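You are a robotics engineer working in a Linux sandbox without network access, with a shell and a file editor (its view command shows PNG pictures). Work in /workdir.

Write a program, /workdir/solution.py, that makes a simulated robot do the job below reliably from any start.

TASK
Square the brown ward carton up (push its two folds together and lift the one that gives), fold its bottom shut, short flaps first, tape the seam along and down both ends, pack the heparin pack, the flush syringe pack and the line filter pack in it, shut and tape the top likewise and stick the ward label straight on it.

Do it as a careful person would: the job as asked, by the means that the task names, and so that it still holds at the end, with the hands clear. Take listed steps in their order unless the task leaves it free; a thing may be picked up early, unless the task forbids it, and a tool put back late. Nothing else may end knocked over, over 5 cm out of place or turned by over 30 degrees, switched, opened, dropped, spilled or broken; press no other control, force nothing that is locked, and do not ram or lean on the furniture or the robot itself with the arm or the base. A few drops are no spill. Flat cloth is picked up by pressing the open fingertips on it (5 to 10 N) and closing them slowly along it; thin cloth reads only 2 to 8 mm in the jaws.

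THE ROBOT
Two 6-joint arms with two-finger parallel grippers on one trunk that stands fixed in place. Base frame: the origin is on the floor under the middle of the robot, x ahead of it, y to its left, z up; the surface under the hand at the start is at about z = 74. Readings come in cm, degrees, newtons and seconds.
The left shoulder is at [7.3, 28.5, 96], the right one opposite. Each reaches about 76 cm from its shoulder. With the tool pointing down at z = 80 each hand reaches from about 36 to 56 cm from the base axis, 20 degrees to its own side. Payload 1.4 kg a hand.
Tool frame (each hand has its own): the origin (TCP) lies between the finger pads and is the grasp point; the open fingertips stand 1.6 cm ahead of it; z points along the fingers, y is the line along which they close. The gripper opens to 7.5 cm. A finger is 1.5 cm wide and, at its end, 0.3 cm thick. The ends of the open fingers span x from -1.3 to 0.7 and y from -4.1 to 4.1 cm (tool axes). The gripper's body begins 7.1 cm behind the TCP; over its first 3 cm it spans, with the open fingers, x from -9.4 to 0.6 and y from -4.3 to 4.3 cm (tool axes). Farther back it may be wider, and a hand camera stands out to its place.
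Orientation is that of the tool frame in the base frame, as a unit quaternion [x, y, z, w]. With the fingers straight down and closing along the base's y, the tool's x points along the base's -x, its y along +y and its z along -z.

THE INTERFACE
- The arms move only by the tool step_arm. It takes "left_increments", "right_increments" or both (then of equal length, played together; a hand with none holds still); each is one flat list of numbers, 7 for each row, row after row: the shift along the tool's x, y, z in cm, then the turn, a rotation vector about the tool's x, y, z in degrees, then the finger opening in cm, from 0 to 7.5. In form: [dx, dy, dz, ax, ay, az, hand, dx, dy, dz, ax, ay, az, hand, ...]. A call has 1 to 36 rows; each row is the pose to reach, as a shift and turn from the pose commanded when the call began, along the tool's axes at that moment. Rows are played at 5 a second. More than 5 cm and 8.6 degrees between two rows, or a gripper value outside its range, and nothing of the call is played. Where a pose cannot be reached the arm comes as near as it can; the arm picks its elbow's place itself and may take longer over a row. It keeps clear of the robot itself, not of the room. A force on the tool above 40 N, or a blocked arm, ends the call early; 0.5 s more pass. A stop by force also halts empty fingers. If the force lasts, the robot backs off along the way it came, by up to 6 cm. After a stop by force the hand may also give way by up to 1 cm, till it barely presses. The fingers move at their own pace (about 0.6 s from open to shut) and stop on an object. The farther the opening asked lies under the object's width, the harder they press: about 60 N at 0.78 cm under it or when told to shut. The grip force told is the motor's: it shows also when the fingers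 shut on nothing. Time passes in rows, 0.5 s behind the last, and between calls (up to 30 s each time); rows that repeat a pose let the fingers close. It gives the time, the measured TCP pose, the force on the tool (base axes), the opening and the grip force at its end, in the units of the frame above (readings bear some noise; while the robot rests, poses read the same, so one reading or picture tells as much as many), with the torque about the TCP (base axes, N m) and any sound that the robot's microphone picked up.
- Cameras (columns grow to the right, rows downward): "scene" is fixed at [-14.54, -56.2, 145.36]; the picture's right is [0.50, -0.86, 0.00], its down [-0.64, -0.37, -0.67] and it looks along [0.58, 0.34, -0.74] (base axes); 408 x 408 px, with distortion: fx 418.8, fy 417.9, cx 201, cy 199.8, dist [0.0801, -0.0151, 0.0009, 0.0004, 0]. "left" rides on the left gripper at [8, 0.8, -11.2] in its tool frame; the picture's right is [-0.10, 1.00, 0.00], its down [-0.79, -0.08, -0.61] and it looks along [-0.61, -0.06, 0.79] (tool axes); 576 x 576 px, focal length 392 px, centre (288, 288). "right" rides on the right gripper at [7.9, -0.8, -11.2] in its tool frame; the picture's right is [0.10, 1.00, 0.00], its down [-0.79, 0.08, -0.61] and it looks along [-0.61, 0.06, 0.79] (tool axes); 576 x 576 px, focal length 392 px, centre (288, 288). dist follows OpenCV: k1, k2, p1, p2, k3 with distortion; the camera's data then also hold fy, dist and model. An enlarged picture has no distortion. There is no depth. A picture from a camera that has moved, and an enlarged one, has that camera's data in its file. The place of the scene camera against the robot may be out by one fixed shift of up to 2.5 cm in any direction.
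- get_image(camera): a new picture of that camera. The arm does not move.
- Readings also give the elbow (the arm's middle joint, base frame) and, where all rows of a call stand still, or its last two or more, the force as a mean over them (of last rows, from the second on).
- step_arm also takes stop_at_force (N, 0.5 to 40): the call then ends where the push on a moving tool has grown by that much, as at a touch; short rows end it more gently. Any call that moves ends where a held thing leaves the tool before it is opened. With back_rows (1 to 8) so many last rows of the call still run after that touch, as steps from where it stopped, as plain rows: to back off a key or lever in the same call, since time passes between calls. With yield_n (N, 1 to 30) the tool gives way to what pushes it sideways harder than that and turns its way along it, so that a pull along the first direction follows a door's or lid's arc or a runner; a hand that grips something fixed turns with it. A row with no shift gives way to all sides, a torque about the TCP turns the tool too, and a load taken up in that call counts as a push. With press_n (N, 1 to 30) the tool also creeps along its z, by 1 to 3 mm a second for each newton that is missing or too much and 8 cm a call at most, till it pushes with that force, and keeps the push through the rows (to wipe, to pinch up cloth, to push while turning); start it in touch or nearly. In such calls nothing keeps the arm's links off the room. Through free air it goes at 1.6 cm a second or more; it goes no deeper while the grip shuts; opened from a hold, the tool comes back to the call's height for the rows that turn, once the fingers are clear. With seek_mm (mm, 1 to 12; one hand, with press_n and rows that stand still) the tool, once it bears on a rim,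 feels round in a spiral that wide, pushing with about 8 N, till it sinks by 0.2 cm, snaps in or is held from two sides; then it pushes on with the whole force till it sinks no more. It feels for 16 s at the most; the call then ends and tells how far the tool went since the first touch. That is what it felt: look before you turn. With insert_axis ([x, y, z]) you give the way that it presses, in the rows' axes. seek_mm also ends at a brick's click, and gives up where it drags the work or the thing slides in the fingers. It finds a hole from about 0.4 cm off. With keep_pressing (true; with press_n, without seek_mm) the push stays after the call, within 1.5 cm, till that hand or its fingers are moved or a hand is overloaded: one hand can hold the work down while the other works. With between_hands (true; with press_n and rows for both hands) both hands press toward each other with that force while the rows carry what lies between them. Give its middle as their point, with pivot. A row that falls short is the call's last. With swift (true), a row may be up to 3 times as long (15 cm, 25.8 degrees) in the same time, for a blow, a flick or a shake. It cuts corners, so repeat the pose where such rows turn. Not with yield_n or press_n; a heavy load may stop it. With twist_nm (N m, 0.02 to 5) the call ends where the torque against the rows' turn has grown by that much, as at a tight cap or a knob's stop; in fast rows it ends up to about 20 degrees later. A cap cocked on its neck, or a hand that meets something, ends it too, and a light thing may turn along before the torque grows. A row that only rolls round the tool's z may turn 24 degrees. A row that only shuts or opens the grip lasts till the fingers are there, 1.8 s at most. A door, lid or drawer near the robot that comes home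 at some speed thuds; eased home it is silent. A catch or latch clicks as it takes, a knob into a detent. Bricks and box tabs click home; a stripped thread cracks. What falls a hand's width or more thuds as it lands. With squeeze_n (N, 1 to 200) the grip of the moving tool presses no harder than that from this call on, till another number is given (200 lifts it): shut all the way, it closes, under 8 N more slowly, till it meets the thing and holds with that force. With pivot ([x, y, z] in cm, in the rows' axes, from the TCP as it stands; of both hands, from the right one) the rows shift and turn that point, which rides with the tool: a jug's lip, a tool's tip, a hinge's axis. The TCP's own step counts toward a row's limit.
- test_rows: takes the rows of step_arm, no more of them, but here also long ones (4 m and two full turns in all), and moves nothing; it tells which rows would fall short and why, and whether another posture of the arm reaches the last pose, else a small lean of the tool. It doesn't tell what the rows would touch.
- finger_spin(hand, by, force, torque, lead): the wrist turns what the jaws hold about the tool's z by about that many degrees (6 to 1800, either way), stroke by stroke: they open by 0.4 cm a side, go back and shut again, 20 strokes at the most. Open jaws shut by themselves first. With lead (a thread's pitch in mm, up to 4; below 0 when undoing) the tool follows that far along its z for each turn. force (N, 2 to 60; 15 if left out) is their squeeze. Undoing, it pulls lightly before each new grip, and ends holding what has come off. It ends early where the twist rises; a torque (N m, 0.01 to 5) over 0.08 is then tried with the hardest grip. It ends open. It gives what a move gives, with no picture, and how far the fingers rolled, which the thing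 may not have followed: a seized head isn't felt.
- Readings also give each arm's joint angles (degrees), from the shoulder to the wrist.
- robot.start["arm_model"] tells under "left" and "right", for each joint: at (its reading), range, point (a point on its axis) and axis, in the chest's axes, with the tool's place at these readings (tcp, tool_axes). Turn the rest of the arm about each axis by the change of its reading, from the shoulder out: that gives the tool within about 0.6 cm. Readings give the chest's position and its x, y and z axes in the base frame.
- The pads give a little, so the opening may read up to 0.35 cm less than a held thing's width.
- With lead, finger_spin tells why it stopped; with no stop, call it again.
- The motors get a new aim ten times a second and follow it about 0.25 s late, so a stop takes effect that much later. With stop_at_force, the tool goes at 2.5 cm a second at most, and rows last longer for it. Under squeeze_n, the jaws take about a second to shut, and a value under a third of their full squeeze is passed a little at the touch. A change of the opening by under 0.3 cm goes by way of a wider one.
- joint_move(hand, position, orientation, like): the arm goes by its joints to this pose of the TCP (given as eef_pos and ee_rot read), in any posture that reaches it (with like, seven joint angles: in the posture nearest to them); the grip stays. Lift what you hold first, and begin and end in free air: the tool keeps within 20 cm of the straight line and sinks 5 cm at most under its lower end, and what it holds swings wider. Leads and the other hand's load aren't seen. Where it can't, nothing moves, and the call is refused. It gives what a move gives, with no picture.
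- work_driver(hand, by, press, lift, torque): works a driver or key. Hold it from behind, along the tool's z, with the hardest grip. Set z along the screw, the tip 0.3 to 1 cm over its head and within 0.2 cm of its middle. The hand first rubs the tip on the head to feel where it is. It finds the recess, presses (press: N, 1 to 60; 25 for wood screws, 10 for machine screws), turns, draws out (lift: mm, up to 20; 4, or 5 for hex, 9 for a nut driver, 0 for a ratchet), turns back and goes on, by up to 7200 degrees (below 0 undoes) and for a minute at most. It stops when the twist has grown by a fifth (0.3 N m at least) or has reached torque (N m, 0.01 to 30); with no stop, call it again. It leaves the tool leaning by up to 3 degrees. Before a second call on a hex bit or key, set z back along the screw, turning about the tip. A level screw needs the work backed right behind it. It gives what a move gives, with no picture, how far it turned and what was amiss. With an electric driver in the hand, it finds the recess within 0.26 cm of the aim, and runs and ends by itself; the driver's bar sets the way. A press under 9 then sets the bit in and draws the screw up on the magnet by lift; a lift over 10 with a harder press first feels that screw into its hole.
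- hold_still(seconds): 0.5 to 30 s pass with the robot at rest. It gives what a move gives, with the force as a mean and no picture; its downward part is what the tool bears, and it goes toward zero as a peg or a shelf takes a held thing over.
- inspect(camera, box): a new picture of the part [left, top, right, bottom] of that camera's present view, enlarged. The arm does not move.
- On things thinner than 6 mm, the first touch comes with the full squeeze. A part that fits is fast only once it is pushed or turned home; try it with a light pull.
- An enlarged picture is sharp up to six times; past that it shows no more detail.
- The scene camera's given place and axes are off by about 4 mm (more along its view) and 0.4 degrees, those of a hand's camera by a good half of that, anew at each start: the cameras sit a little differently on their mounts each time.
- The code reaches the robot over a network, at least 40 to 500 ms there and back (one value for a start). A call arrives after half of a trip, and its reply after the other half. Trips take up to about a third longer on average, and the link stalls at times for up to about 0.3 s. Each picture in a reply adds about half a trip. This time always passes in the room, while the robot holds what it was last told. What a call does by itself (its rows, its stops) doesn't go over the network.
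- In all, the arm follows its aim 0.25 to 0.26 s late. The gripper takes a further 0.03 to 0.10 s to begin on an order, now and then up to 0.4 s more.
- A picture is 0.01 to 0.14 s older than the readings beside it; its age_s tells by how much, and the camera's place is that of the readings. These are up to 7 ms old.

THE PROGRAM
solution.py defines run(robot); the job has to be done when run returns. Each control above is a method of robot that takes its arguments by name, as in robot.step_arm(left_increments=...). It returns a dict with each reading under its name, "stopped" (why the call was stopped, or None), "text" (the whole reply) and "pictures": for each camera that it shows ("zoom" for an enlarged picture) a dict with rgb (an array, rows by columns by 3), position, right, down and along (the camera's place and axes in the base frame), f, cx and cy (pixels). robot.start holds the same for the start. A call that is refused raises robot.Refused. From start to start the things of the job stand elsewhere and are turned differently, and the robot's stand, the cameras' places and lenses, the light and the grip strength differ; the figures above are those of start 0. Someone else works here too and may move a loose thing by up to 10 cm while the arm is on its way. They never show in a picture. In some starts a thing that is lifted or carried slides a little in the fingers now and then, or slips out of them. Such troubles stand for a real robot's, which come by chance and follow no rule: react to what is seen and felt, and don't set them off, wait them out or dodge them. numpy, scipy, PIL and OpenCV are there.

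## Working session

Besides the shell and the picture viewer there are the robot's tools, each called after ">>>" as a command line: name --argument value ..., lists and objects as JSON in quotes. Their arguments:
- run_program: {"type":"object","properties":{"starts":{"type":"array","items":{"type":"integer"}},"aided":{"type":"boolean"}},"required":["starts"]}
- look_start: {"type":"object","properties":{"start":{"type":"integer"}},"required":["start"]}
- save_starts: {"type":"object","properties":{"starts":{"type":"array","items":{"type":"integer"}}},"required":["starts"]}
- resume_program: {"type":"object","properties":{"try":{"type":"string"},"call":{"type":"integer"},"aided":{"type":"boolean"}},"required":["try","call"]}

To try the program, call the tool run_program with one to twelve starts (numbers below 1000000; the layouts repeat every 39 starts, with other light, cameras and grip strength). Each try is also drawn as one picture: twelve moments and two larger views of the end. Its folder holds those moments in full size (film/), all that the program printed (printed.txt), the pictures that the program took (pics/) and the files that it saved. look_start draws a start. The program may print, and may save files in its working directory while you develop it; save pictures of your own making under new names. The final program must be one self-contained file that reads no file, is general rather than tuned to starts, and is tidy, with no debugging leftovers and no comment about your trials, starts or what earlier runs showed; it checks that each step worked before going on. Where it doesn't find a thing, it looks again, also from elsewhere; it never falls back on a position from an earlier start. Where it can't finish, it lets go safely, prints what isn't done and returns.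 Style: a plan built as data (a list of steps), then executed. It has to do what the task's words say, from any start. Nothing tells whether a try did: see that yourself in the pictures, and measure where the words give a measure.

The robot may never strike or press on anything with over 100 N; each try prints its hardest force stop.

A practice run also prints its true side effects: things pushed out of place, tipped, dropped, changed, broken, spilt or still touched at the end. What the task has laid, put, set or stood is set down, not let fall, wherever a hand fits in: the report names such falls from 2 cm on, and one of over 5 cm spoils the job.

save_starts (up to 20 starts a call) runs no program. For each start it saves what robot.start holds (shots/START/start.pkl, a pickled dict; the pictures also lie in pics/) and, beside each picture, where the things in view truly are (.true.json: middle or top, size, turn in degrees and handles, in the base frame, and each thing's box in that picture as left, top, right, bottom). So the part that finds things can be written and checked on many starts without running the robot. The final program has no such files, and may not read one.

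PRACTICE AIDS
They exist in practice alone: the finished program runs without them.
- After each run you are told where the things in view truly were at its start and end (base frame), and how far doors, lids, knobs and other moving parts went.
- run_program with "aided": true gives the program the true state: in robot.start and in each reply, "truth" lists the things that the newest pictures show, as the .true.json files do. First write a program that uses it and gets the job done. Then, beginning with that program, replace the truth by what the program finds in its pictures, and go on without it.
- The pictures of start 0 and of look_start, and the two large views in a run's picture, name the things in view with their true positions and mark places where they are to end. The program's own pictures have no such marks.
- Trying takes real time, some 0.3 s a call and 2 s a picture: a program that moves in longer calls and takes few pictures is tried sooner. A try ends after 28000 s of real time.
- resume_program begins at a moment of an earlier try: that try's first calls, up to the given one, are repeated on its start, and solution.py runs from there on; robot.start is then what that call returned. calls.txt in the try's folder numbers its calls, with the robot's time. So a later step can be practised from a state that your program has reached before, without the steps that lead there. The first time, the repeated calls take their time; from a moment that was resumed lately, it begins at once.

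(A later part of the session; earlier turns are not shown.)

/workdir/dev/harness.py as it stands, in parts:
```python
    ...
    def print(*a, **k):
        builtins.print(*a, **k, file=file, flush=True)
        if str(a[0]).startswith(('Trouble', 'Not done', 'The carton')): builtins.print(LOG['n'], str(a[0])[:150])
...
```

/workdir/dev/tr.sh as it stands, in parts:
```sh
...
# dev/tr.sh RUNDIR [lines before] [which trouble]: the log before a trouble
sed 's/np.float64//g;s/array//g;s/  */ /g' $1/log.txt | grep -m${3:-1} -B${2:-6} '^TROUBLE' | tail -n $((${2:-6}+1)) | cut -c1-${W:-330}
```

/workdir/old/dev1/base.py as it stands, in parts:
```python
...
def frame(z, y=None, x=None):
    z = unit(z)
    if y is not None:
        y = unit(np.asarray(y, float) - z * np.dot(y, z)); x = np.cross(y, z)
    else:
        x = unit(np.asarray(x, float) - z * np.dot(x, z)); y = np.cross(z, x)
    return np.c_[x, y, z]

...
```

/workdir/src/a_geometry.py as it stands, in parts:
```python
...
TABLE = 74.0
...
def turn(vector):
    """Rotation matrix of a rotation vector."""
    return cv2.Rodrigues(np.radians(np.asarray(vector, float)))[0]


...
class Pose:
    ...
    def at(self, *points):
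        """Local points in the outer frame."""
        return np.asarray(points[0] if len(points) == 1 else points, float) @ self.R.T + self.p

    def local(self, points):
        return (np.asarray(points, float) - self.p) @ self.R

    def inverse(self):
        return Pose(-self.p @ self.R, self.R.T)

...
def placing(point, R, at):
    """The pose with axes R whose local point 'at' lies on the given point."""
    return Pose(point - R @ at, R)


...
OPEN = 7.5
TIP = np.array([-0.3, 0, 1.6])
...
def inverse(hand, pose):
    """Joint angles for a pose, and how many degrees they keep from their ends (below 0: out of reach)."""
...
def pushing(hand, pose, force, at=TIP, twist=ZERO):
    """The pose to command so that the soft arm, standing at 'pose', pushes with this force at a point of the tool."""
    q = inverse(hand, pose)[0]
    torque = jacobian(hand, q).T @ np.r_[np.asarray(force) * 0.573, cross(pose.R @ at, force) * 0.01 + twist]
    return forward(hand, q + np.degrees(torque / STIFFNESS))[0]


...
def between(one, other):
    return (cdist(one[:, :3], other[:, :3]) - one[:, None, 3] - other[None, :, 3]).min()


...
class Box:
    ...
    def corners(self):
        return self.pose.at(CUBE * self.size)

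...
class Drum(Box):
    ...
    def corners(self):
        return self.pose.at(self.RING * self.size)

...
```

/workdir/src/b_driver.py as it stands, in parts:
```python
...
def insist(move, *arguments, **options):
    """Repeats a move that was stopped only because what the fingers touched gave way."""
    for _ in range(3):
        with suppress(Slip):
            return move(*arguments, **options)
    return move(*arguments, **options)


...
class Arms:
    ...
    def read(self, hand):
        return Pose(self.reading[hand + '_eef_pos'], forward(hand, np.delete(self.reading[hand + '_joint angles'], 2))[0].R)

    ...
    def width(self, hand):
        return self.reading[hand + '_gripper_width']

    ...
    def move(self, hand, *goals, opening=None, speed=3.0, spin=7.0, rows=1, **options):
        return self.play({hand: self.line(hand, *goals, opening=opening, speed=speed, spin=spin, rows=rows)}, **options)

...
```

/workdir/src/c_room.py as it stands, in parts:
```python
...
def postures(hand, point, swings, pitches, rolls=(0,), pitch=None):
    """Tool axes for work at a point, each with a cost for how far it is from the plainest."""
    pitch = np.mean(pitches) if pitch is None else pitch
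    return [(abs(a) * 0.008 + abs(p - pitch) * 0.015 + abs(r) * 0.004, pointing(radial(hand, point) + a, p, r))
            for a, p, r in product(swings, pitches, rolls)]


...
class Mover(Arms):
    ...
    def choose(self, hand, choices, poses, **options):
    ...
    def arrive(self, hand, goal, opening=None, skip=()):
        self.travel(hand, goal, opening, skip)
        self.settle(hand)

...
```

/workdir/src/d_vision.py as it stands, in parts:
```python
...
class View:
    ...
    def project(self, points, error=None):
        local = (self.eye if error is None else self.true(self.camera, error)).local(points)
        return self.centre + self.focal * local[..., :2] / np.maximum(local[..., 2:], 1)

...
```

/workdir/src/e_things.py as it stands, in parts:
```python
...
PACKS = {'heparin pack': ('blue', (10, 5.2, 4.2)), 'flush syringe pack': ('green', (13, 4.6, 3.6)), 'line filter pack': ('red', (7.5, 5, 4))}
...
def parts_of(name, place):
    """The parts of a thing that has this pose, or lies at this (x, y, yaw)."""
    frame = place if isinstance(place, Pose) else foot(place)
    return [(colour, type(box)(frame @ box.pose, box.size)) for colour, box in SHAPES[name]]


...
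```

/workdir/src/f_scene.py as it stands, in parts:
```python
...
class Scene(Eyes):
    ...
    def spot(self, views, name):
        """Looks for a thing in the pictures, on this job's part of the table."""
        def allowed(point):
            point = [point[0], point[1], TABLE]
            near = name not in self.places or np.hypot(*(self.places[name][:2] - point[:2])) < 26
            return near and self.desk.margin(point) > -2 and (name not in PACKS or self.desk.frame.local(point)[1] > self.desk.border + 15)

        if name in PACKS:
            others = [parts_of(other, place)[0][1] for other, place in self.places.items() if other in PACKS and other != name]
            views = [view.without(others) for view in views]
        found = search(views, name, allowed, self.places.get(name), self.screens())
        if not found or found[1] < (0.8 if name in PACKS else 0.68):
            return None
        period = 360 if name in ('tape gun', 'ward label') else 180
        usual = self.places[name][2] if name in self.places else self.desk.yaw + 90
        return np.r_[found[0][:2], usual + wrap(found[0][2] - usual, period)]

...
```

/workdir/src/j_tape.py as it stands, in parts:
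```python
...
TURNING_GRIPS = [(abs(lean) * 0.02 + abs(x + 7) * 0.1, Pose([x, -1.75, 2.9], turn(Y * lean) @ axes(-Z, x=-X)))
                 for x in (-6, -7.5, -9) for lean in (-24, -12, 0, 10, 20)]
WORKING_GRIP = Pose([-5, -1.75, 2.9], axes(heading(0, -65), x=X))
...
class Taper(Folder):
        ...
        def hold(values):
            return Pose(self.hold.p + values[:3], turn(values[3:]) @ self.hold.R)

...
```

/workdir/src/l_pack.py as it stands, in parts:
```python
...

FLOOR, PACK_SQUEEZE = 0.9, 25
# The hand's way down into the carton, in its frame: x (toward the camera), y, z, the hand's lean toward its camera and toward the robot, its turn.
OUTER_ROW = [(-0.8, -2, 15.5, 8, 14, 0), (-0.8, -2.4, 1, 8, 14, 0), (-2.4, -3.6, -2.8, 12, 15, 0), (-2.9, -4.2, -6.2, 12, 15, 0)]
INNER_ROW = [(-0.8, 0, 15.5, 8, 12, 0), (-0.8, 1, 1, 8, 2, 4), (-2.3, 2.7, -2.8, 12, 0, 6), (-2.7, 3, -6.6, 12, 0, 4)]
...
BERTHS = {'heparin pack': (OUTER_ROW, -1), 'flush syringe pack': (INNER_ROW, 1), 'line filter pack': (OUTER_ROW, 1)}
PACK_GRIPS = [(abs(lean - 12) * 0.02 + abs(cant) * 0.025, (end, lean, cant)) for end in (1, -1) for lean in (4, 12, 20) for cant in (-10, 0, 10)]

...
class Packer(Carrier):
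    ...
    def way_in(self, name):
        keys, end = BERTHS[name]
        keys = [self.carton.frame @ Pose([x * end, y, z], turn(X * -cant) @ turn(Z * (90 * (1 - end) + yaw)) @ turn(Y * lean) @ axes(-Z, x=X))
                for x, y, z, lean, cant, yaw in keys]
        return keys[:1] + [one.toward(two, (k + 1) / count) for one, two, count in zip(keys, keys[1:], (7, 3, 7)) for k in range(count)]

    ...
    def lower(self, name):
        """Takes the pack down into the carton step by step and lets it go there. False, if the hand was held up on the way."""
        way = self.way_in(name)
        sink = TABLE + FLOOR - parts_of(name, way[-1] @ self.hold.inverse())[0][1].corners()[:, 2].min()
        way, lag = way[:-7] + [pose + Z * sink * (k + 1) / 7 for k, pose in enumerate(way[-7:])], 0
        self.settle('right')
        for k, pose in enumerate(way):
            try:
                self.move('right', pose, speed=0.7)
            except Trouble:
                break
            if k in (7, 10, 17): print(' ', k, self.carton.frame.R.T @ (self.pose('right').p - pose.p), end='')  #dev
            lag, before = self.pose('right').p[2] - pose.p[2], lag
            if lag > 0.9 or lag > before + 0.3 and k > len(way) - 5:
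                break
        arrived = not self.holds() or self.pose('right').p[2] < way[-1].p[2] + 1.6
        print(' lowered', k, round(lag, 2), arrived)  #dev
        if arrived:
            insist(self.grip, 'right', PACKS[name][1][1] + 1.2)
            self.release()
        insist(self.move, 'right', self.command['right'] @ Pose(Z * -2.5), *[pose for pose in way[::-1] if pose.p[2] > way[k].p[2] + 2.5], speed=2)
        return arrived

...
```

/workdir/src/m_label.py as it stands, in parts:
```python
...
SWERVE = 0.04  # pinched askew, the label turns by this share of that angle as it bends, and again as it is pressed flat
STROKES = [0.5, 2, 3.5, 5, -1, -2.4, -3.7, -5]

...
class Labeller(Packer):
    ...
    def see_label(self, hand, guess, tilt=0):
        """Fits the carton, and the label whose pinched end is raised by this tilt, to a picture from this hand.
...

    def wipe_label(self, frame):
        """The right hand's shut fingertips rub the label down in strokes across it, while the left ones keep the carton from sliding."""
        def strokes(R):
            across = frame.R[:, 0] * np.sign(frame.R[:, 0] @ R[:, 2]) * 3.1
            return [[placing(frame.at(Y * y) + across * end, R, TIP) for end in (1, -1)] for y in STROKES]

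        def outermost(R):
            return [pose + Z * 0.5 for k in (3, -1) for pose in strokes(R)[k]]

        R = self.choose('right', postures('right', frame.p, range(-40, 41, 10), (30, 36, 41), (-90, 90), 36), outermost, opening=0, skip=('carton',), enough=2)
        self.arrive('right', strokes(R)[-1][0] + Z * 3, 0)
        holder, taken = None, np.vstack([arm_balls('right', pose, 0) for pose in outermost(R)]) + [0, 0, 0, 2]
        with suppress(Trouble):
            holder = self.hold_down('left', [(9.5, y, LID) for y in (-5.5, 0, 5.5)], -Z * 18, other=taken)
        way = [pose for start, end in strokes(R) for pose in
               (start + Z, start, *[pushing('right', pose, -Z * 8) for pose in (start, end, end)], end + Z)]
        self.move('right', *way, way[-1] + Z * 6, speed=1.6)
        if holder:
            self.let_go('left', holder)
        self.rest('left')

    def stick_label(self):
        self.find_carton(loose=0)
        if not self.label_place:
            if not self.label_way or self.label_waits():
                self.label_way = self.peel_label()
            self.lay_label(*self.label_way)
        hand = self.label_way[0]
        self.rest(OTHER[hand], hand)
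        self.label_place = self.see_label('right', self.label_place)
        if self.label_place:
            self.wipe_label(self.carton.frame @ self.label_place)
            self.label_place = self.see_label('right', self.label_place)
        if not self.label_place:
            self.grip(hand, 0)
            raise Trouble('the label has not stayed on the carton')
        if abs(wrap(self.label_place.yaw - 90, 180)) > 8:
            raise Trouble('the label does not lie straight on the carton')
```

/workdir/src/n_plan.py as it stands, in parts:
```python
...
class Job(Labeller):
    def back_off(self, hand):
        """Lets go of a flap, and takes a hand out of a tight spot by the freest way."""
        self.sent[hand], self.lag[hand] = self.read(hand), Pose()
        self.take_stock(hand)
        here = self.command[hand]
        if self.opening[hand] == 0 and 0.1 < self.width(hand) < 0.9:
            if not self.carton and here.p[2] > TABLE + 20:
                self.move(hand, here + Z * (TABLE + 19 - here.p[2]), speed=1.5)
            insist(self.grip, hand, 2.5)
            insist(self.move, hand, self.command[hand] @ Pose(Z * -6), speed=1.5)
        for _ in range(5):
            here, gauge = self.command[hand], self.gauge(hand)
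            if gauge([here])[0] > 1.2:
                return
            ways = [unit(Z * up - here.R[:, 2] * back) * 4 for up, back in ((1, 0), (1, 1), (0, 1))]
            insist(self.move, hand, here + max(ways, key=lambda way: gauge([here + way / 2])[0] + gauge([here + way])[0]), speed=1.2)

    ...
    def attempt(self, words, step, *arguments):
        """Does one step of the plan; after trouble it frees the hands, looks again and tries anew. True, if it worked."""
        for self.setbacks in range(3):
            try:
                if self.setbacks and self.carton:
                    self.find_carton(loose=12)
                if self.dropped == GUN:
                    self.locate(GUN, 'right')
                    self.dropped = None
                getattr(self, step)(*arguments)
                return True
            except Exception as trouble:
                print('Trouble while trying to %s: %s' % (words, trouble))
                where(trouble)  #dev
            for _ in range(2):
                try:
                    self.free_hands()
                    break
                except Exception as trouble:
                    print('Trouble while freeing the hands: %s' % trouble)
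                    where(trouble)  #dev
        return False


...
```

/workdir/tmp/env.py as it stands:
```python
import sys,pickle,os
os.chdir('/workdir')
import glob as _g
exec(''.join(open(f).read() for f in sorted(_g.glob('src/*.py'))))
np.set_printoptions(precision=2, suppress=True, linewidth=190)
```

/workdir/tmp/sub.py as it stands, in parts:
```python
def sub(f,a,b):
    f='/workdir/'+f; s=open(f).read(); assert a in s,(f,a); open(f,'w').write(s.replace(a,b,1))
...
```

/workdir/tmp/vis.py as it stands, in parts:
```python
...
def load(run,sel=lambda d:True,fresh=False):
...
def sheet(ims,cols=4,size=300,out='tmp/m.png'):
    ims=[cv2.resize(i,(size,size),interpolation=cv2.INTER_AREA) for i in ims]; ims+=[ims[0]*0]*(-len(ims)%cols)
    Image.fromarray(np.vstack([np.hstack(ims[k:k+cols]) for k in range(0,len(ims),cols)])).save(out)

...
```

```bash
cd /workdir && cat > tmp/e1.py <<'E'
from sub import *
# packs
between('src/l_pack.py',"OUTER_ROW = [","PACK_GRIPS = ",
'''BERTHS = {'heparin pack': ([(-0.8, -2, 15.5, 8, 14, 0), (-0.8, -2.4, 1, 8, 14, 0), (-2.5, -3.6, -2.7, 13, 15, 0), (-3, -4.2, -6.1, 13, 15, 0)], -1),
          'flush syringe pack': ([(-0.8, 0, 15.5, 8, 12, 0), (-0.8, 1, 1, 8, 2, 4), (-2.3, 2.7, -2.8, 12, 0, 6), (-2.7, 3, -7.2, 12, 0, 4)], 1),
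          'line filter pack': ([(-0.8, -2, 15.5, 8, 14, 0), (-1, -2.4, 1, 9, 14, 0), (-3.5, -3.6, -2.2, 18, 15, 0), (-3.7, -4.2, -6.3, 18, 15, 0)], 1)}
''')
sub('src/l_pack.py',"# The hand's way down into the carton, in its frame: x (toward the camera), y, z, the hand's lean toward its camera and toward the robot, its turn.",
"""# For each pack: the hand's way down into the carton, and toward which end of the carton the camera stands out. The way is given in
# the carton's frame: x (toward the camera), y, z, the hand's lean toward its camera and toward the robot, and its turn.""")
sub('src/l_pack.py',"FLOOR, PACK_SQUEEZE = 0.9, 25","PACK_SQUEEZE = 25")
sub('src/l_pack.py','''        way = self.way_in(name)
        sink = TABLE + FLOOR - parts_of(name, way[-1] @ self.hold.inverse())[0][1].corners()[:, 2].min()
        way, lag = way[:-7] + [pose + Z * sink * (k + 1) / 7 for k, pose in enumerate(way[-7:])], 0
''','''        way, lag = self.way_in(name), 0
''')
sub('src/l_pack.py',"if lag > 0.9 or lag > before + 0.3 and k > len(way) - 5:","if lag > 0.9 or lag > before + 0.4 and k > len(way) - 5:")
# survey
sub('src/f_scene.py',"others = [parts_of(other, place)[0][1] for other, place in self.places.items() if other in PACKS and other != name]",
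 "others = [box for other, place in self.places.items() if other in (*PACKS, 'tape gun') and other != name for _, box in parts_of(other, place)]")
sub('src/f_scene.py',"(0.8 if name in PACKS else 0.68)","(0.72 if name in PACKS else 0.68)")
# grips that clear the roll
sub('src/j_tape.py',"for x in (-6, -7.5, -9) for lean in (-24, -12, 0, 10, 20)]","for x, most in ((-6, -12), (-7.5, 0), (-9, 10)) for lean in (-24, -12, 0, 10) if lean <= most]")
# whatever is pinched unawares is let go
sub('src/n_plan.py','''        if self.opening[hand] == 0 and 0.1 < self.width(hand) < 0.9:
            if not self.carton and here.p[2] > TABLE + 20:
                self.move(hand, here + Z * (TABLE + 19 - here.p[2]), speed=1.5)
            insist(self.grip, hand, 2.5)
''','''        if self.opening[hand] == 0 and self.width(hand) > 0.1 and not len(self.load[hand]):
            if not self.carton and here.p[2] > TABLE + 20:
                self.move(hand, here + Z * (TABLE + 19 - here.p[2]), speed=1.5)
            insist(self.grip, hand, min(OPEN, self.width(hand) + 2.2))
''')
sub('src/n_plan.py','"""Lets go of a flap, and takes a hand out of a tight spot by the freest way."""','"""Lets go of what is pinched, and takes a hand out of a tight spot by the freest way."""')
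sub('src/n_plan.py',"for self.setbacks in range(3):","for self.setbacks in range(5):")
# label: dabs
sub('src/m_label.py',"STROKES = [0.5, 2, 3.5, 5, -1, -2.4, -3.7, -5]","DABS = [(x, y + x / 6, 0) for y in (0.7, 2.1, 3.5, 4.8, -0.7, -2.1, -3.5, -4.8) for x in (0, 2.6, -2.6)]")
between('src/m_label.py',"    def wipe_label(self, frame):","    def stick_label(self):",
'''    def press_label(self, frame):
        """The right hand's shut fingertips press the label down all over, from its middle toward its ends."""
        def dabs(R):
            return [placing(frame.at(spot), R, TIP) for spot in DABS]

        R = self.choose('right', postures('right', frame.p, range(-40, 41, 10), range(30, 71, 10), (-90, 0, 90), 55),
                        lambda R: [dabs(R)[k] + Z * 0.5 for k in (10, 11, -2, -1)], opening=0, skip=('carton',), enough=2)
        self.arrive('right', dabs(R)[0] + Z * 3, 0)
        way = [step for pose in dabs(R) for step in (pose + Z * 1.2, pose + Z * 0.3, *[pushing('right', pose, -Z * 9)] * 3, pose + Z * 0.6, pose + Z * 1.2)]
        self.move('right', *way, way[-1] + Z * 6)

''')
sub('src/m_label.py','''            self.wipe_label(self.carton.frame @ self.label_place)
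            self.label_place = self.see_label('right', self.label_place)
''','''            self.press_label(self.carton.frame @ self.label_place)
            self.label_place = self.see_label('right', self.label_place)
''')
E
PYTHONPATH=tmp python3 tmp/e1.py; grep -n "FLOOR\|OUTER_ROW\|INNER_ROW\|wipe" src/*.py dev/*.py; cat dev/fake.py; cat src/k_turn.py; sed -n 1,60p src/a_geometry.py | grep -n "def \|class "
```

```text
def FULL(T): return all(k in T for k in ('left wall','back wall','red tape gun','carton leaflet'))
Fake.test_rows=lambda s,**k:(setattr(s,'tests',getattr(s,'tests',0)+1),{'text':''})[1]
class Dry(Job):
    def survey(s):
        T=s.truth; a=np.array(T['left wall']['centre']); k=np.array(T['back wall']['centre'])
        s.put('flat carton',[*((a*15+k*22)/37)[:2],bearing(a-k)])
        for n in list(SHAPES)[1:]: t=T[{'tape gun':'red tape gun'}.get(n,n)]; s.put(n,[*t['centre'][:2],t['yaw']])
        D=s.desk=object.__new__(Desk); lf=T['carton leaflet']; D.yaw=-45 if lf['yaw']+90<-20 else 0; D.frame=level(0,0,TABLE,D.yaw)
        c=D.frame.local(s.middle('flat carton')); D.front,D.back,D.left=c[0]-20,c[0]+52,max(D.frame.local(s.middle(n))[1] for n in s.places)+11
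        D.boxes={'left wall':Box(D.frame@Pose([0,D.left+21,50]),(400,40,100)),'back wall':Box(D.frame@Pose([D.back+21,0,50]),(40,400,100)),
                 'leaflet':Box(level(*lf['centre'][:2],TABLE,lf['yaw']+90)@Pose(X*-9.65,turn(Y*20))@Pose([8,0,10]),(16,43,37))}
        D.border=D.frame.local(carried(foot(s.places['tape gun']),BALLS['tape gun'])[:,:3])[:,1].min()-7
        s.things.update({**D.boxes,'other work':Box(D.frame@Pose([60,D.border-30,0]),(200,60,18))})
        s.rest('right','left'); s.gun_home=s.places[GUN]
    def look(s,*h): return [None]
    def locate(s,name,hand,views=()):
        if not views: s.watch(hand,s.middle(name),34)
        return 0
    def refine(s,*a): return True
    def swing_flap(s,*g,**o): s.move('left',*g,**o)
    def find_carton(s,*a,**k):
        for h in SIDE: s.watch(h,s.carton.frame.at(0,0,-1),44,55)
    def touch(s,hand,pose,way,at=TIP): s.move(hand,pose+way*.2); return 0
    def grip(s,hand,opening,squeeze=200):
        Job.grip(s,hand,opening,squeeze); f=traceback.extract_stack()[-2].name
        w=sys._getframe(1).f_locals.get('width')
        if f=='take' and not opening: s.robot.floor=w; s.reading['right_gripper_width']=w
        elif hand=='right': s.robot.floor=0
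        return {'pinch_flap':.25,'twist':.3,'take':sys._getframe(1).f_locals.get('width')}.get(f,opening)
    def check_gun(s): s.watch('left', s.carton.frame.at(0, 0, 7), 42, 35); return True
    def roll(s,way):
        for x,z,t,*f in way: s.move('right',s.upright(x,z,t),speed=1,spin=5)
        return ['rip']
    def tape_lies(s):
        s.find_carton(); s.watch('left', s.carton.frame.at(9, 0, -2), 28, facing=s.carton.frame.R[:, 0]); return True
    def carton_stays(s): s.watch('left', s.carton.frame.at(0, 0, -1), 44, 55); return True
    def lies_packed(s,*a,**k): return True
    def holds(s,*a): return True
    def see_label(s,hand,goal,tilt=0): s.watch(hand,s.carton.frame.at(goal.p),30,60); return goal
    def nudge_flap(s,*a): Job.nudge_flap(s,*a); return True
INK=dict(table=(112,135,118),card=(170,125,80),tape=(190,120,40),red=(185,55,50),white=(215,208,200),dark=(35,38,42),pack=(215,208,200),green=(40,140,90),blue=(50,90,180))
def render(f,hand):
    s=SIDE[hand]; C=f.P[hand]@Pose([8,.8*s,-11.2],axes(unit([-.61,-.06*s,.79]),x=unit([-.10*s,1,0])))
    v=object.__new__(View); v.eye=C; v.focal=392.; v.centre=np.array([288.,288]); W=f.world; D=W.desk
    im=np.zeros((576,576,3),np.uint8); im[:]=(60,45,35)
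    def draw(b,ink):
        o=v.outline(b.corners())
        if o is not None: cv2.fillConvexPoly(im,np.int32(np.clip(o,-2e4,2e4)*16),ink,cv2.LINE_AA,4)
    draw(Box(D.frame@Pose([(D.front+D.back)/2,D.left-80,-.05]),(D.back-D.front,160,.1)),INK['table'])
    for b in D.boxes.values(): draw(b,INK['white']) if b is not D.boxes['leaflet'] else draw(Box(b.pose@Pose([-8,0,4]),(.1,42,28)),INK['white'])
    J=f.job; places=J.places if J.desk and len(J.places)>=1 and 'other work' in J.things and LOG['step']!='survey' else W.places; parts=[]
    for n,p in places.items():
        parts+=[(q,0) for q in parts_of(n,p)]
        if n in PACKS: z=PACKS[n][1]; parts.append(((PACKS[n][0],Box(foot(p)@Pose([0,1.5,z[2]]),(z[0],1.5,.02))),-6))
    if J.carton: parts+=[(q,0) for q in J.carton.parts()]
    if len(J.load['right'])>60: parts+=[(q,-30) for q in parts_of(GUN,f.P['right']@J.hold.inverse())]
    parts+=[(('dark',b),0) for b in TRUNK.values()]
    for k,((c,b),bias) in enumerate(sorted(parts,key=lambda q:-np.linalg.norm(q[0][1].pose.p-C.p)-q[1]+3*q[0][1].pose.p[2]*(q[0][0]!='card'))): draw(b,tuple(int(x*(1-.06*(k%3))) for x in INK[c]))
    return dict(rgb=im,position=C.p,right=C.R[:,0],down=C.R[:,1],along=C.R[:,2],f=392.,cx=288.,cy=288.)
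if '-r' in sys.argv:
    sys.argv.remove('-r'); Truthful=Dry
    class Dry(Job):
        touch=Truthful.touch; swing_flap=Truthful.swing_flap; grip=Truthful.grip; nudge_flap=Truthful.nudge_flap; holds=Truthful.holds; roll=Truthful.roll
    def get_image(f,camera):
        if not hasattr(f,'world'):
            f.world=Truthful(f); f.world.truth=f.job.truth; f.world.rest=lambda *a:0; f.world.survey()
        r=f.other(); r['pictures']={camera:render(f,camera)}; return r
    Fake.get_image=get_image
    _gi=get_image; SHOTS=[]
    def get_image(f,camera):
        r=_gi(f,camera); SHOTS.append(r['pictures'][camera]['rgb']); pickle.dump(SHOTS[-24:],open('tmp/shots.pkl','wb')); return r
    Fake.get_image=get_image


# ---------------------------------------------------------------- carrying the carton between both hands

SECTION = np.array([(0, y, z) for y in (-7.7, 7.7) for z in (5.6, -12.8)])
CLAMP_FORCE, CLAMP_OPENING = 7, {'left': 5, 'right': 0}


def axle(place, roll, lift=0):
    """A level frame in the middle of the carton, when that is rolled by this angle from standing on its flaps."""
    return foot(place) + Z * (lift - (SECTION @ turn(X * roll).T)[:, 2].min())


def on_end(hand, frame, R, roll, out):
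    """A hand at its end wall. The left one turns the carton with two fingertips; the right one is only a pivot."""
    if hand == 'left':
        return frame @ placing(X * (11.2 + out), turn(X * roll) @ R, np.array([-1, 0, 1.6]))
    return frame @ placing(X * -(11.2 + out), R, TIP)


class Carrier(Taper):
    def carry(self, start, goal, first, last, force=CLAMP_FORCE):
        """Clamps the carton by its end walls and carries it from start to goal, while rolling it from the first to the last angle."""
        shares = np.linspace(0, 1, 31 if first != last else 16)
        keys = [(axle(start + (goal - start) * share, first + (last - first) * share, np.interp(share, (0, 0.14, 0.86, 1), (0, 1.5, 1.5, 0))),
                 (last - first) * (share - 0.5)) for share in shares]
        ways = {'left': [(abs(pitch - 33) * 0.03 + abs(roll) * 0.01, turn(X * roll) @ pointing(180, pitch))
                         for pitch in (25, 33, 41) for roll in range(-45, 46, 15)],
                'right': [((1 - pointing(azimuth, pitch)[0, 2]) * 3 + abs(roll) * 0.003, pointing(azimuth, pitch, roll))
                          for azimuth in range(-72, 1, 6) for pitch in range(10, 61, 10) for roll in range(-100, 101, 20)]}

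        def poses(hand, R, keys, out):
            return [on_end(hand, frame, R, roll, out) for frame, roll in keys]

        def samples(hand, R):
            return poses(hand, R, keys[::len(keys) // 2], 0) + poses(hand, R, keys[::len(keys) - 1], 3)

        def clamps(*skip):
            sweep = Drum(keys[len(keys) // 2][0] @ Pose(ZERO, turn(Y * 90)), (30, 30, max(2, 20 - np.linalg.norm((goal - start) * [1.2, 1.2, 0.3]))))
            return {hand: self.choose(hand, ways[hand], partial(samples, hand), opening=CLAMP_OPENING[hand], skip=('carton', 'arm', *skip),
                                      extra={'sweep': sweep}, enough=1.2) for hand in SIDE}

        try:
            chosen = clamps()
        except Trouble:
            zone = np.vstack([arm_balls(hand, pose, CLAMP_OPENING[hand]) for hand, R in clamps('pack').items() for pose in samples(hand, R)])
            self.clear_packs(np.vstack([zone, self.claim()]), self.packs_near(zone))
            chosen = clamps()
        for hand in SIDE:
            self.travel(hand, *poses(hand, chosen[hand], keys[:1], 3), CLAMP_OPENING[hand])
        self.settle(*SIDE, tries=1)
        closing = [(2, 0), (1, 0), (0, 0), (0, 0.25), (0, 0.5), (0, 0.75), (0, 1)]
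        script = [(keys[0], *step) for step in closing] + [(key, 0, 1) for key in keys] + [(keys[-1], *step) for step in closing[::-1] + [(3, 0)]]
        self.play({hand: [(pushing(hand, *poses(hand, chosen[hand], [key], out), key[0].R[:, 0] * -SIDE[hand] * force * share), CLAMP_OPENING[hand])
                          for key, out, share in script] for hand in SIDE})
        peek(self, 'carried')  #dev

    def straighten(self, name):
        """Brings the carton to the site of this name, if it stands off it."""
        site = getattr(self, name)
        for _ in range(3):
            here, roll = self.carton.values[:3], ROLLS[self.carton.height]
            if np.hypot(*(here - site)[:2]) < 2.5 and abs(here[2] - site[2]) < 4.5:
                return
            self.carry(here, site, roll, roll)
            self.stand(Carton([*site, *self.carton.values[3:]], self.carton.height))
            self.find_carton()
        raise Trouble('the carton does not stay at its site')

    def turn_over(self):
        """Two quarter turns stand the carton on its taped bottom. One that does not take is repeated with a firmer clamp."""
        force = CLAMP_FORCE
        while self.carton.height != ON_BOTTOM:
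            if force > 2 * CLAMP_FORCE:
                raise Trouble('the carton does not turn between the hands')
            self.straighten('turn_site')
            before, roll = self.carton, ROLLS[self.carton.height]
            self.carry(before.values[:3], self.turn_site, roll, roll + 90, force)
            self.stand(Carton([*self.turn_site, 0, 0, 0, 0, 0], ON_BOTTOM if roll else ON_SIDE))
            self.things['carton as it may be'] = Drum(axle(self.turn_site, 90) @ Pose(ZERO, turn(Y * 90)), (25, 25, 22))
            self.find_carton(before)
            force += 3 * (self.carton.height == before.height)
19:def unit(v):
24:def cross(a, b):
28:def sin(deg):
32:def cos(deg):
36:def wrap(deg, period=360):
40:def bearing(v):
44:def heading(azimuth, elevation=0):
48:def turn(vector):
53:def turn_vector(R):
57:def axes(z, x=None, y=None):
```

```bash
cd /workdir && cat > tmp/t8.py <<'E'
exec(open('/workdir/tmp/vis.py').read())
ims=[]
for r,n0 in (('094_start27',372),('094_start31',228),('094_start35',283),('094_start30',117)):
    V=load('runs/'+r,lambda d:d['n']>n0); k=0; seen=[]
    for v in V:
        c=np.array(v.T['red tape gun']['centre']); p=v.project(c); d=v.eye.local(c)[2]
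        if 'red tape gun' in v.rec['fresh'] and (p>60).all() and (p<480).all() and d>0 and all(np.linalg.norm(v.eye.p-q)>6 for q in seen) and k<3:
            h=int(min(280,392*19/d)); x,y=np.clip(p.astype(int),h,576-h); ims.append(v.rgb[y-h:y+h,x-h:x+h]); k+=1; seen.append(v.eye.p); print(r,v.rec['n'],v.hand,v.eye.p.round(),v.T['red tape gun'])
    ims+=[np.zeros((9,9,3),np.uint8)]*(3-k)
sheet(ims,4,380)
E
python3 tmp/t8.py | cut -c1-330
```

```text
094_start27 378 right [ 37. -37. 107.] {'name': 'red tape gun', 'centre': [58.5, -52.6, 76.7], 'size': [30.7, 12.5, 5.8], 'yaw': -149.0, 'tilt': 176, 'foot_top_z': [72.7, 80.8], 'handles': [[67.4, -49.3, 76.1]]}
094_start27 393 left [ 23.   6. 116.] {'name': 'red tape gun', 'centre': [58.5, -52.6, 76.7], 'size': [30.7, 12.5, 5.8], 'yaw': -149.0, 'tilt': 176, 'foot_top_z': [72.7, 80.8], 'handles': [[67.4, -49.3, 76.1]]}
094_start27 398 right [ 36. -49. 104.] {'name': 'red tape gun', 'centre': [58.5, -52.6, 76.7], 'size': [30.7, 12.5, 5.8], 'yaw': -149.0, 'tilt': 176, 'foot_top_z': [72.7, 80.8], 'handles': [[67.4, -49.3, 76.1]]}
094_start31 235 right [ 35. -38. 108.] {'name': 'red tape gun', 'centre': [57.3, -49.6, 82.1], 'size': [30.7, 12.5, 5.8], 'yaw': 144.0, 'tilt': 90, 'foot_top_z': [68.7, 95.6], 'handles': [[62.9, -53.7, 88.6]]}
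094_start31 237 right [ 19. -34. 115.] {'name': 'red tape gun', 'centre': [57.3, -49.6, 82.1], 'size': [30.7, 12.5, 5.8], 'yaw': 144.0, 'tilt': 90, 'foot_top_z': [68.7, 95.6], 'handles': [[62.9, -53.7, 88.6]]}
094_start31 240 left [ 40.   1. 101.] {'name': 'red tape gun', 'centre': [57.3, -49.6, 82.1], 'size': [30.7, 12.5, 5.8], 'yaw': 144.0, 'tilt': 90, 'foot_top_z': [68.7, 95.6], 'handles': [[62.9, -53.7, 88.6]]}
094_start35 295 right [ 11. -29. 112.] {'name': 'red tape gun', 'centre': [49.4, -21.5, 78.9], 'size': [30.7, 12.5, 5.8], 'yaw': 171.0, 'tilt': 90, 'foot_top_z': [67.6, 90.3], 'handles': [[58.7, -22.9, 77.2]]}
094_start30 131 left [ 20.  11. 117.] {'name': 'red tape gun', 'centre': [31.9, -40.0, 76.7], 'size': [30.7, 12.5, 5.8], 'yaw': -3.0, 'tilt': 176, 'foot_top_z': [72.7, 80.8], 'handles': [[22.6, -37.8, 76.1]]}
```

View /workdir/tmp/m.png

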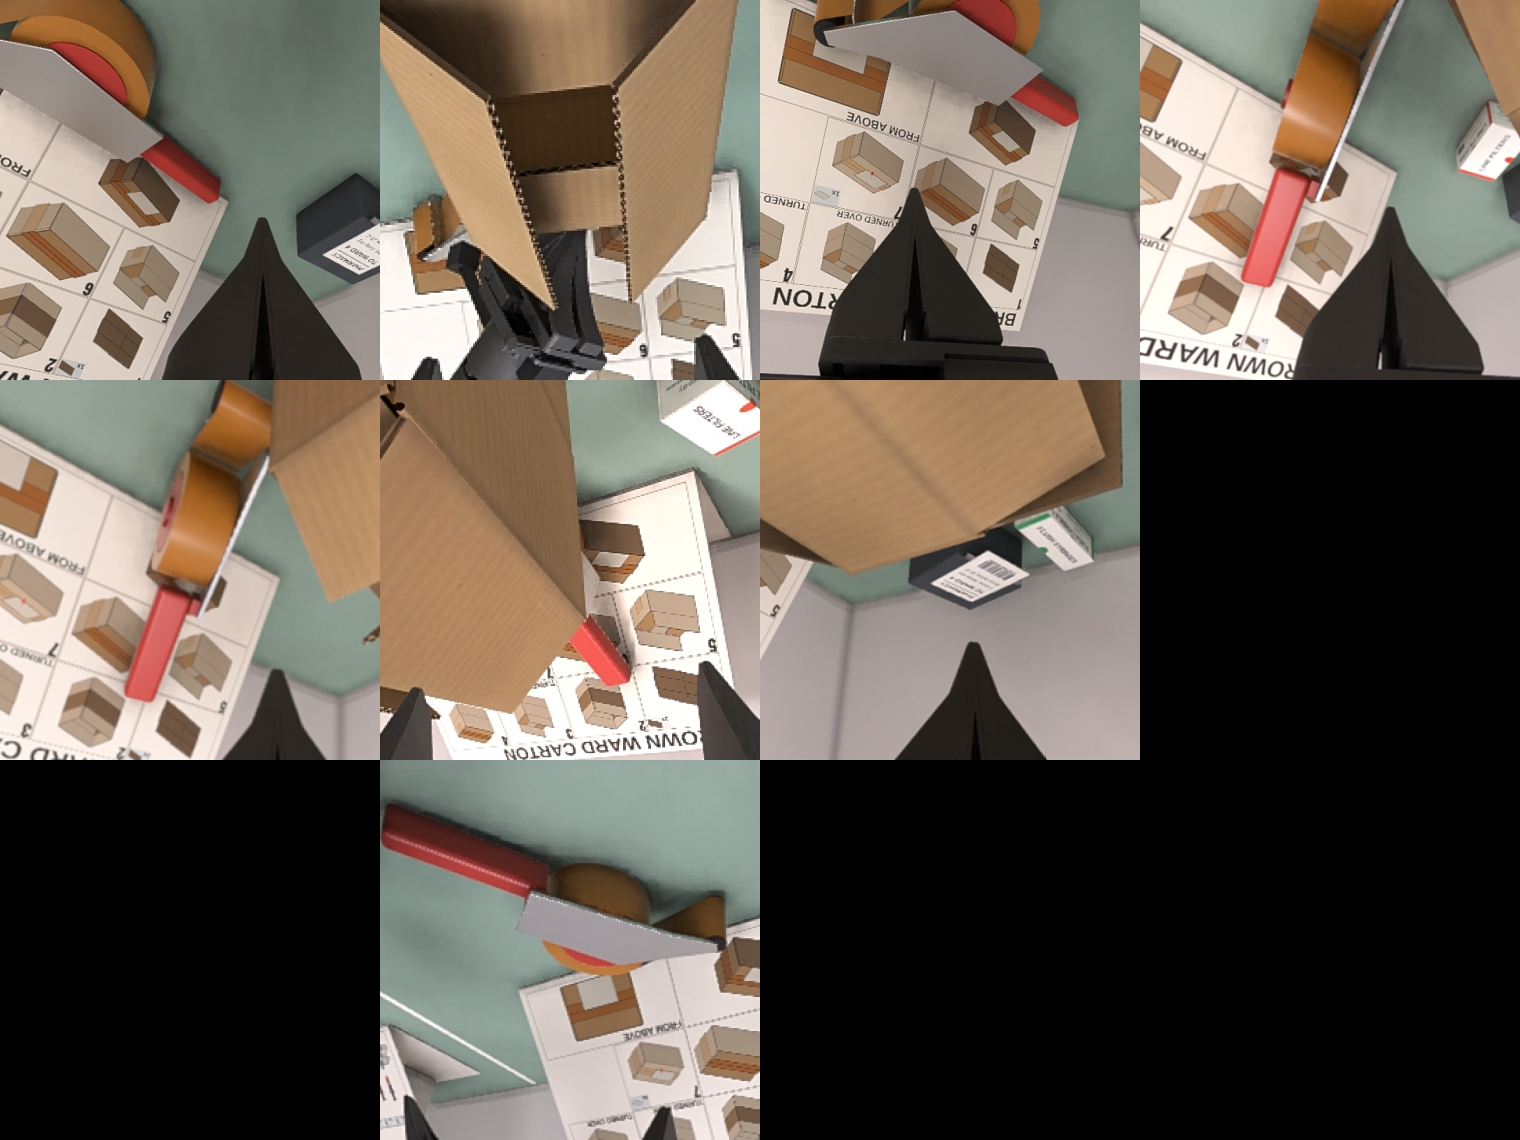

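```bash
cd /workdir && sed 's/  ! [0-9]* \[.head pan, tilt: [^]]*\].\]//; s/np.float64//g' runs/094_start35/log.txt | grep -v '^$' | sed -n '/gun in hand/,/TROUBLE 282/p' | tr '\n' ' ' | sed "s/! [0-9]* \['head pan, tilt: \[[-0-9., ]*\]', //g; s/  */ /g" | cut -c1-2200; echo; sed -n 252,284p runs/094_start35/calls.txt | awk '{printf "%s:%s ",$1,$2}'; echo; for r in runs/09[0-3]_start*; do grep -H -A1 -E "Trouble while trying to (tape|lay the tape|put the tape).*(left the tool|slipped)" $r/log.txt 2>/dev/null | cut -c1-210; done; ls runs/094_start35/pics/*.png | xargs -n1 basename | awk -F_ '$1>285 && $1<322' | tr '\n' ' '
```

```text
 gun in hand [-0.3 0. 1.5 0.38 -4.5 -0.38] [-0.27 -0.01 1.6 -0.14 -4.58 0.04] [0.41 0.38 0.53 1.45 2.23 1.42] 30 0.77 [-0.12 -0.15 0.05] ('miss', array([-1.2, 0.4, -0.1]), 90) #261 shut [13.13 -0.37 -3.98] l[38.3, -26.5, 96.5] r[38.6, -26.2, 74.2] [32.7, -31.5, 85.3] 42.0 89 bbf=44 fbf=44 lbf=87 ltf=12 lw=89 rbf=87 rtf=1 rw=89 -14.2,-5.1: 0.5 0.1 -0.1; -12.4,-4.8: 0.7 0.3 -0.2; -12.4,-4.6: -0.8 -0.2 -0.0; -12.4,-3.6: -1.0 -0.3 0.2; -12.4,-2: -0.7 -0.1 0.2; -12.4,0.2: -0.6 -0.0 -0.1; -12.05,1.2: -0.3 -0.5 0.4; -11.2,1.6: 0.5 -1.0 0.6; -8,1.6: 1.9 -1.9 0.8; -4,1.6: 1.1 -1.7 1.0; -0.3,1.6: 3.5 -2.6 0.8;#273 half l[33.3, -23.0, 96.7] r[34.1, -23.7, 74.4] [27.1, -27.4, 85.6] -44.0 89 bbf=90 fbf=40 lbf=90 ltf=37 lw=89 rbf=90 rtf=3 rw=89 hold [ 3. -5.7 0.6] [-0.71 0.3 -0.64] ((1.8151724923183892), 'carton outer wall') Trouble while trying to tape the bottom: the tape gun has slipped from the fingers TROUBLE 282 Slip ['tape:2042', 'run_gun:2005', 'roll:1980', 'roll_to:1969', 'keep_hold:1812'] 

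252:555.8 253:556.9 254:559.7 255:559.9 256:563.9 257:565.8 258:566.7 259:567.6 260:572.5 261:572.7 262:574.7 263:577.3 264:579.2 265:580.5 266:582.0 267:583.7 268:585.0 269:586.3 270:590.3 271:592.8 272:594.9 273:595.1 274:597.8 275:599.3 276:599.9 277:600.1 278:604.2 279:605.1 280:606.6 281:609.8 282:613.3 283:614.8 284:616.3 
runs/092_start5/log.txt:Trouble while trying to tape the bottom: stopped in row 29 (right hand): the held thing left the tool; the commanded pose is now the measured one
runs/092_start5/log.txt-TROUBLE 265 Slip ['tape:1972', 'run_gun:1945', 'lay:1771', 'travel:589', 'play:376']
runs/093_start13/log.txt:Trouble while trying to tape the bottom: stopped in row 8 (right hand): the held thing left the tool; the commanded pose is now the measured one
runs/093_start13/log.txt-TROUBLE 248 Slip ['tape:2009', 'fetch_gun:1908', 'travel:593', 'play:376']
runs/093_start19/log.txt: 23,-6.5: 1.0 -0.3 -0.3 snap;Trouble while trying to tape the top: stopped in row 28 (right hand): the held thing left the tool; the commanded pose is now the measured one
runs/093_start19/log.txt-TROUBLE 665 Slip ['tape:2010', 'run_gun:1982', 'lay:1790', 'travel:593', 'play:376']
287_left.png 293_scene.png 305_scene.png 
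```

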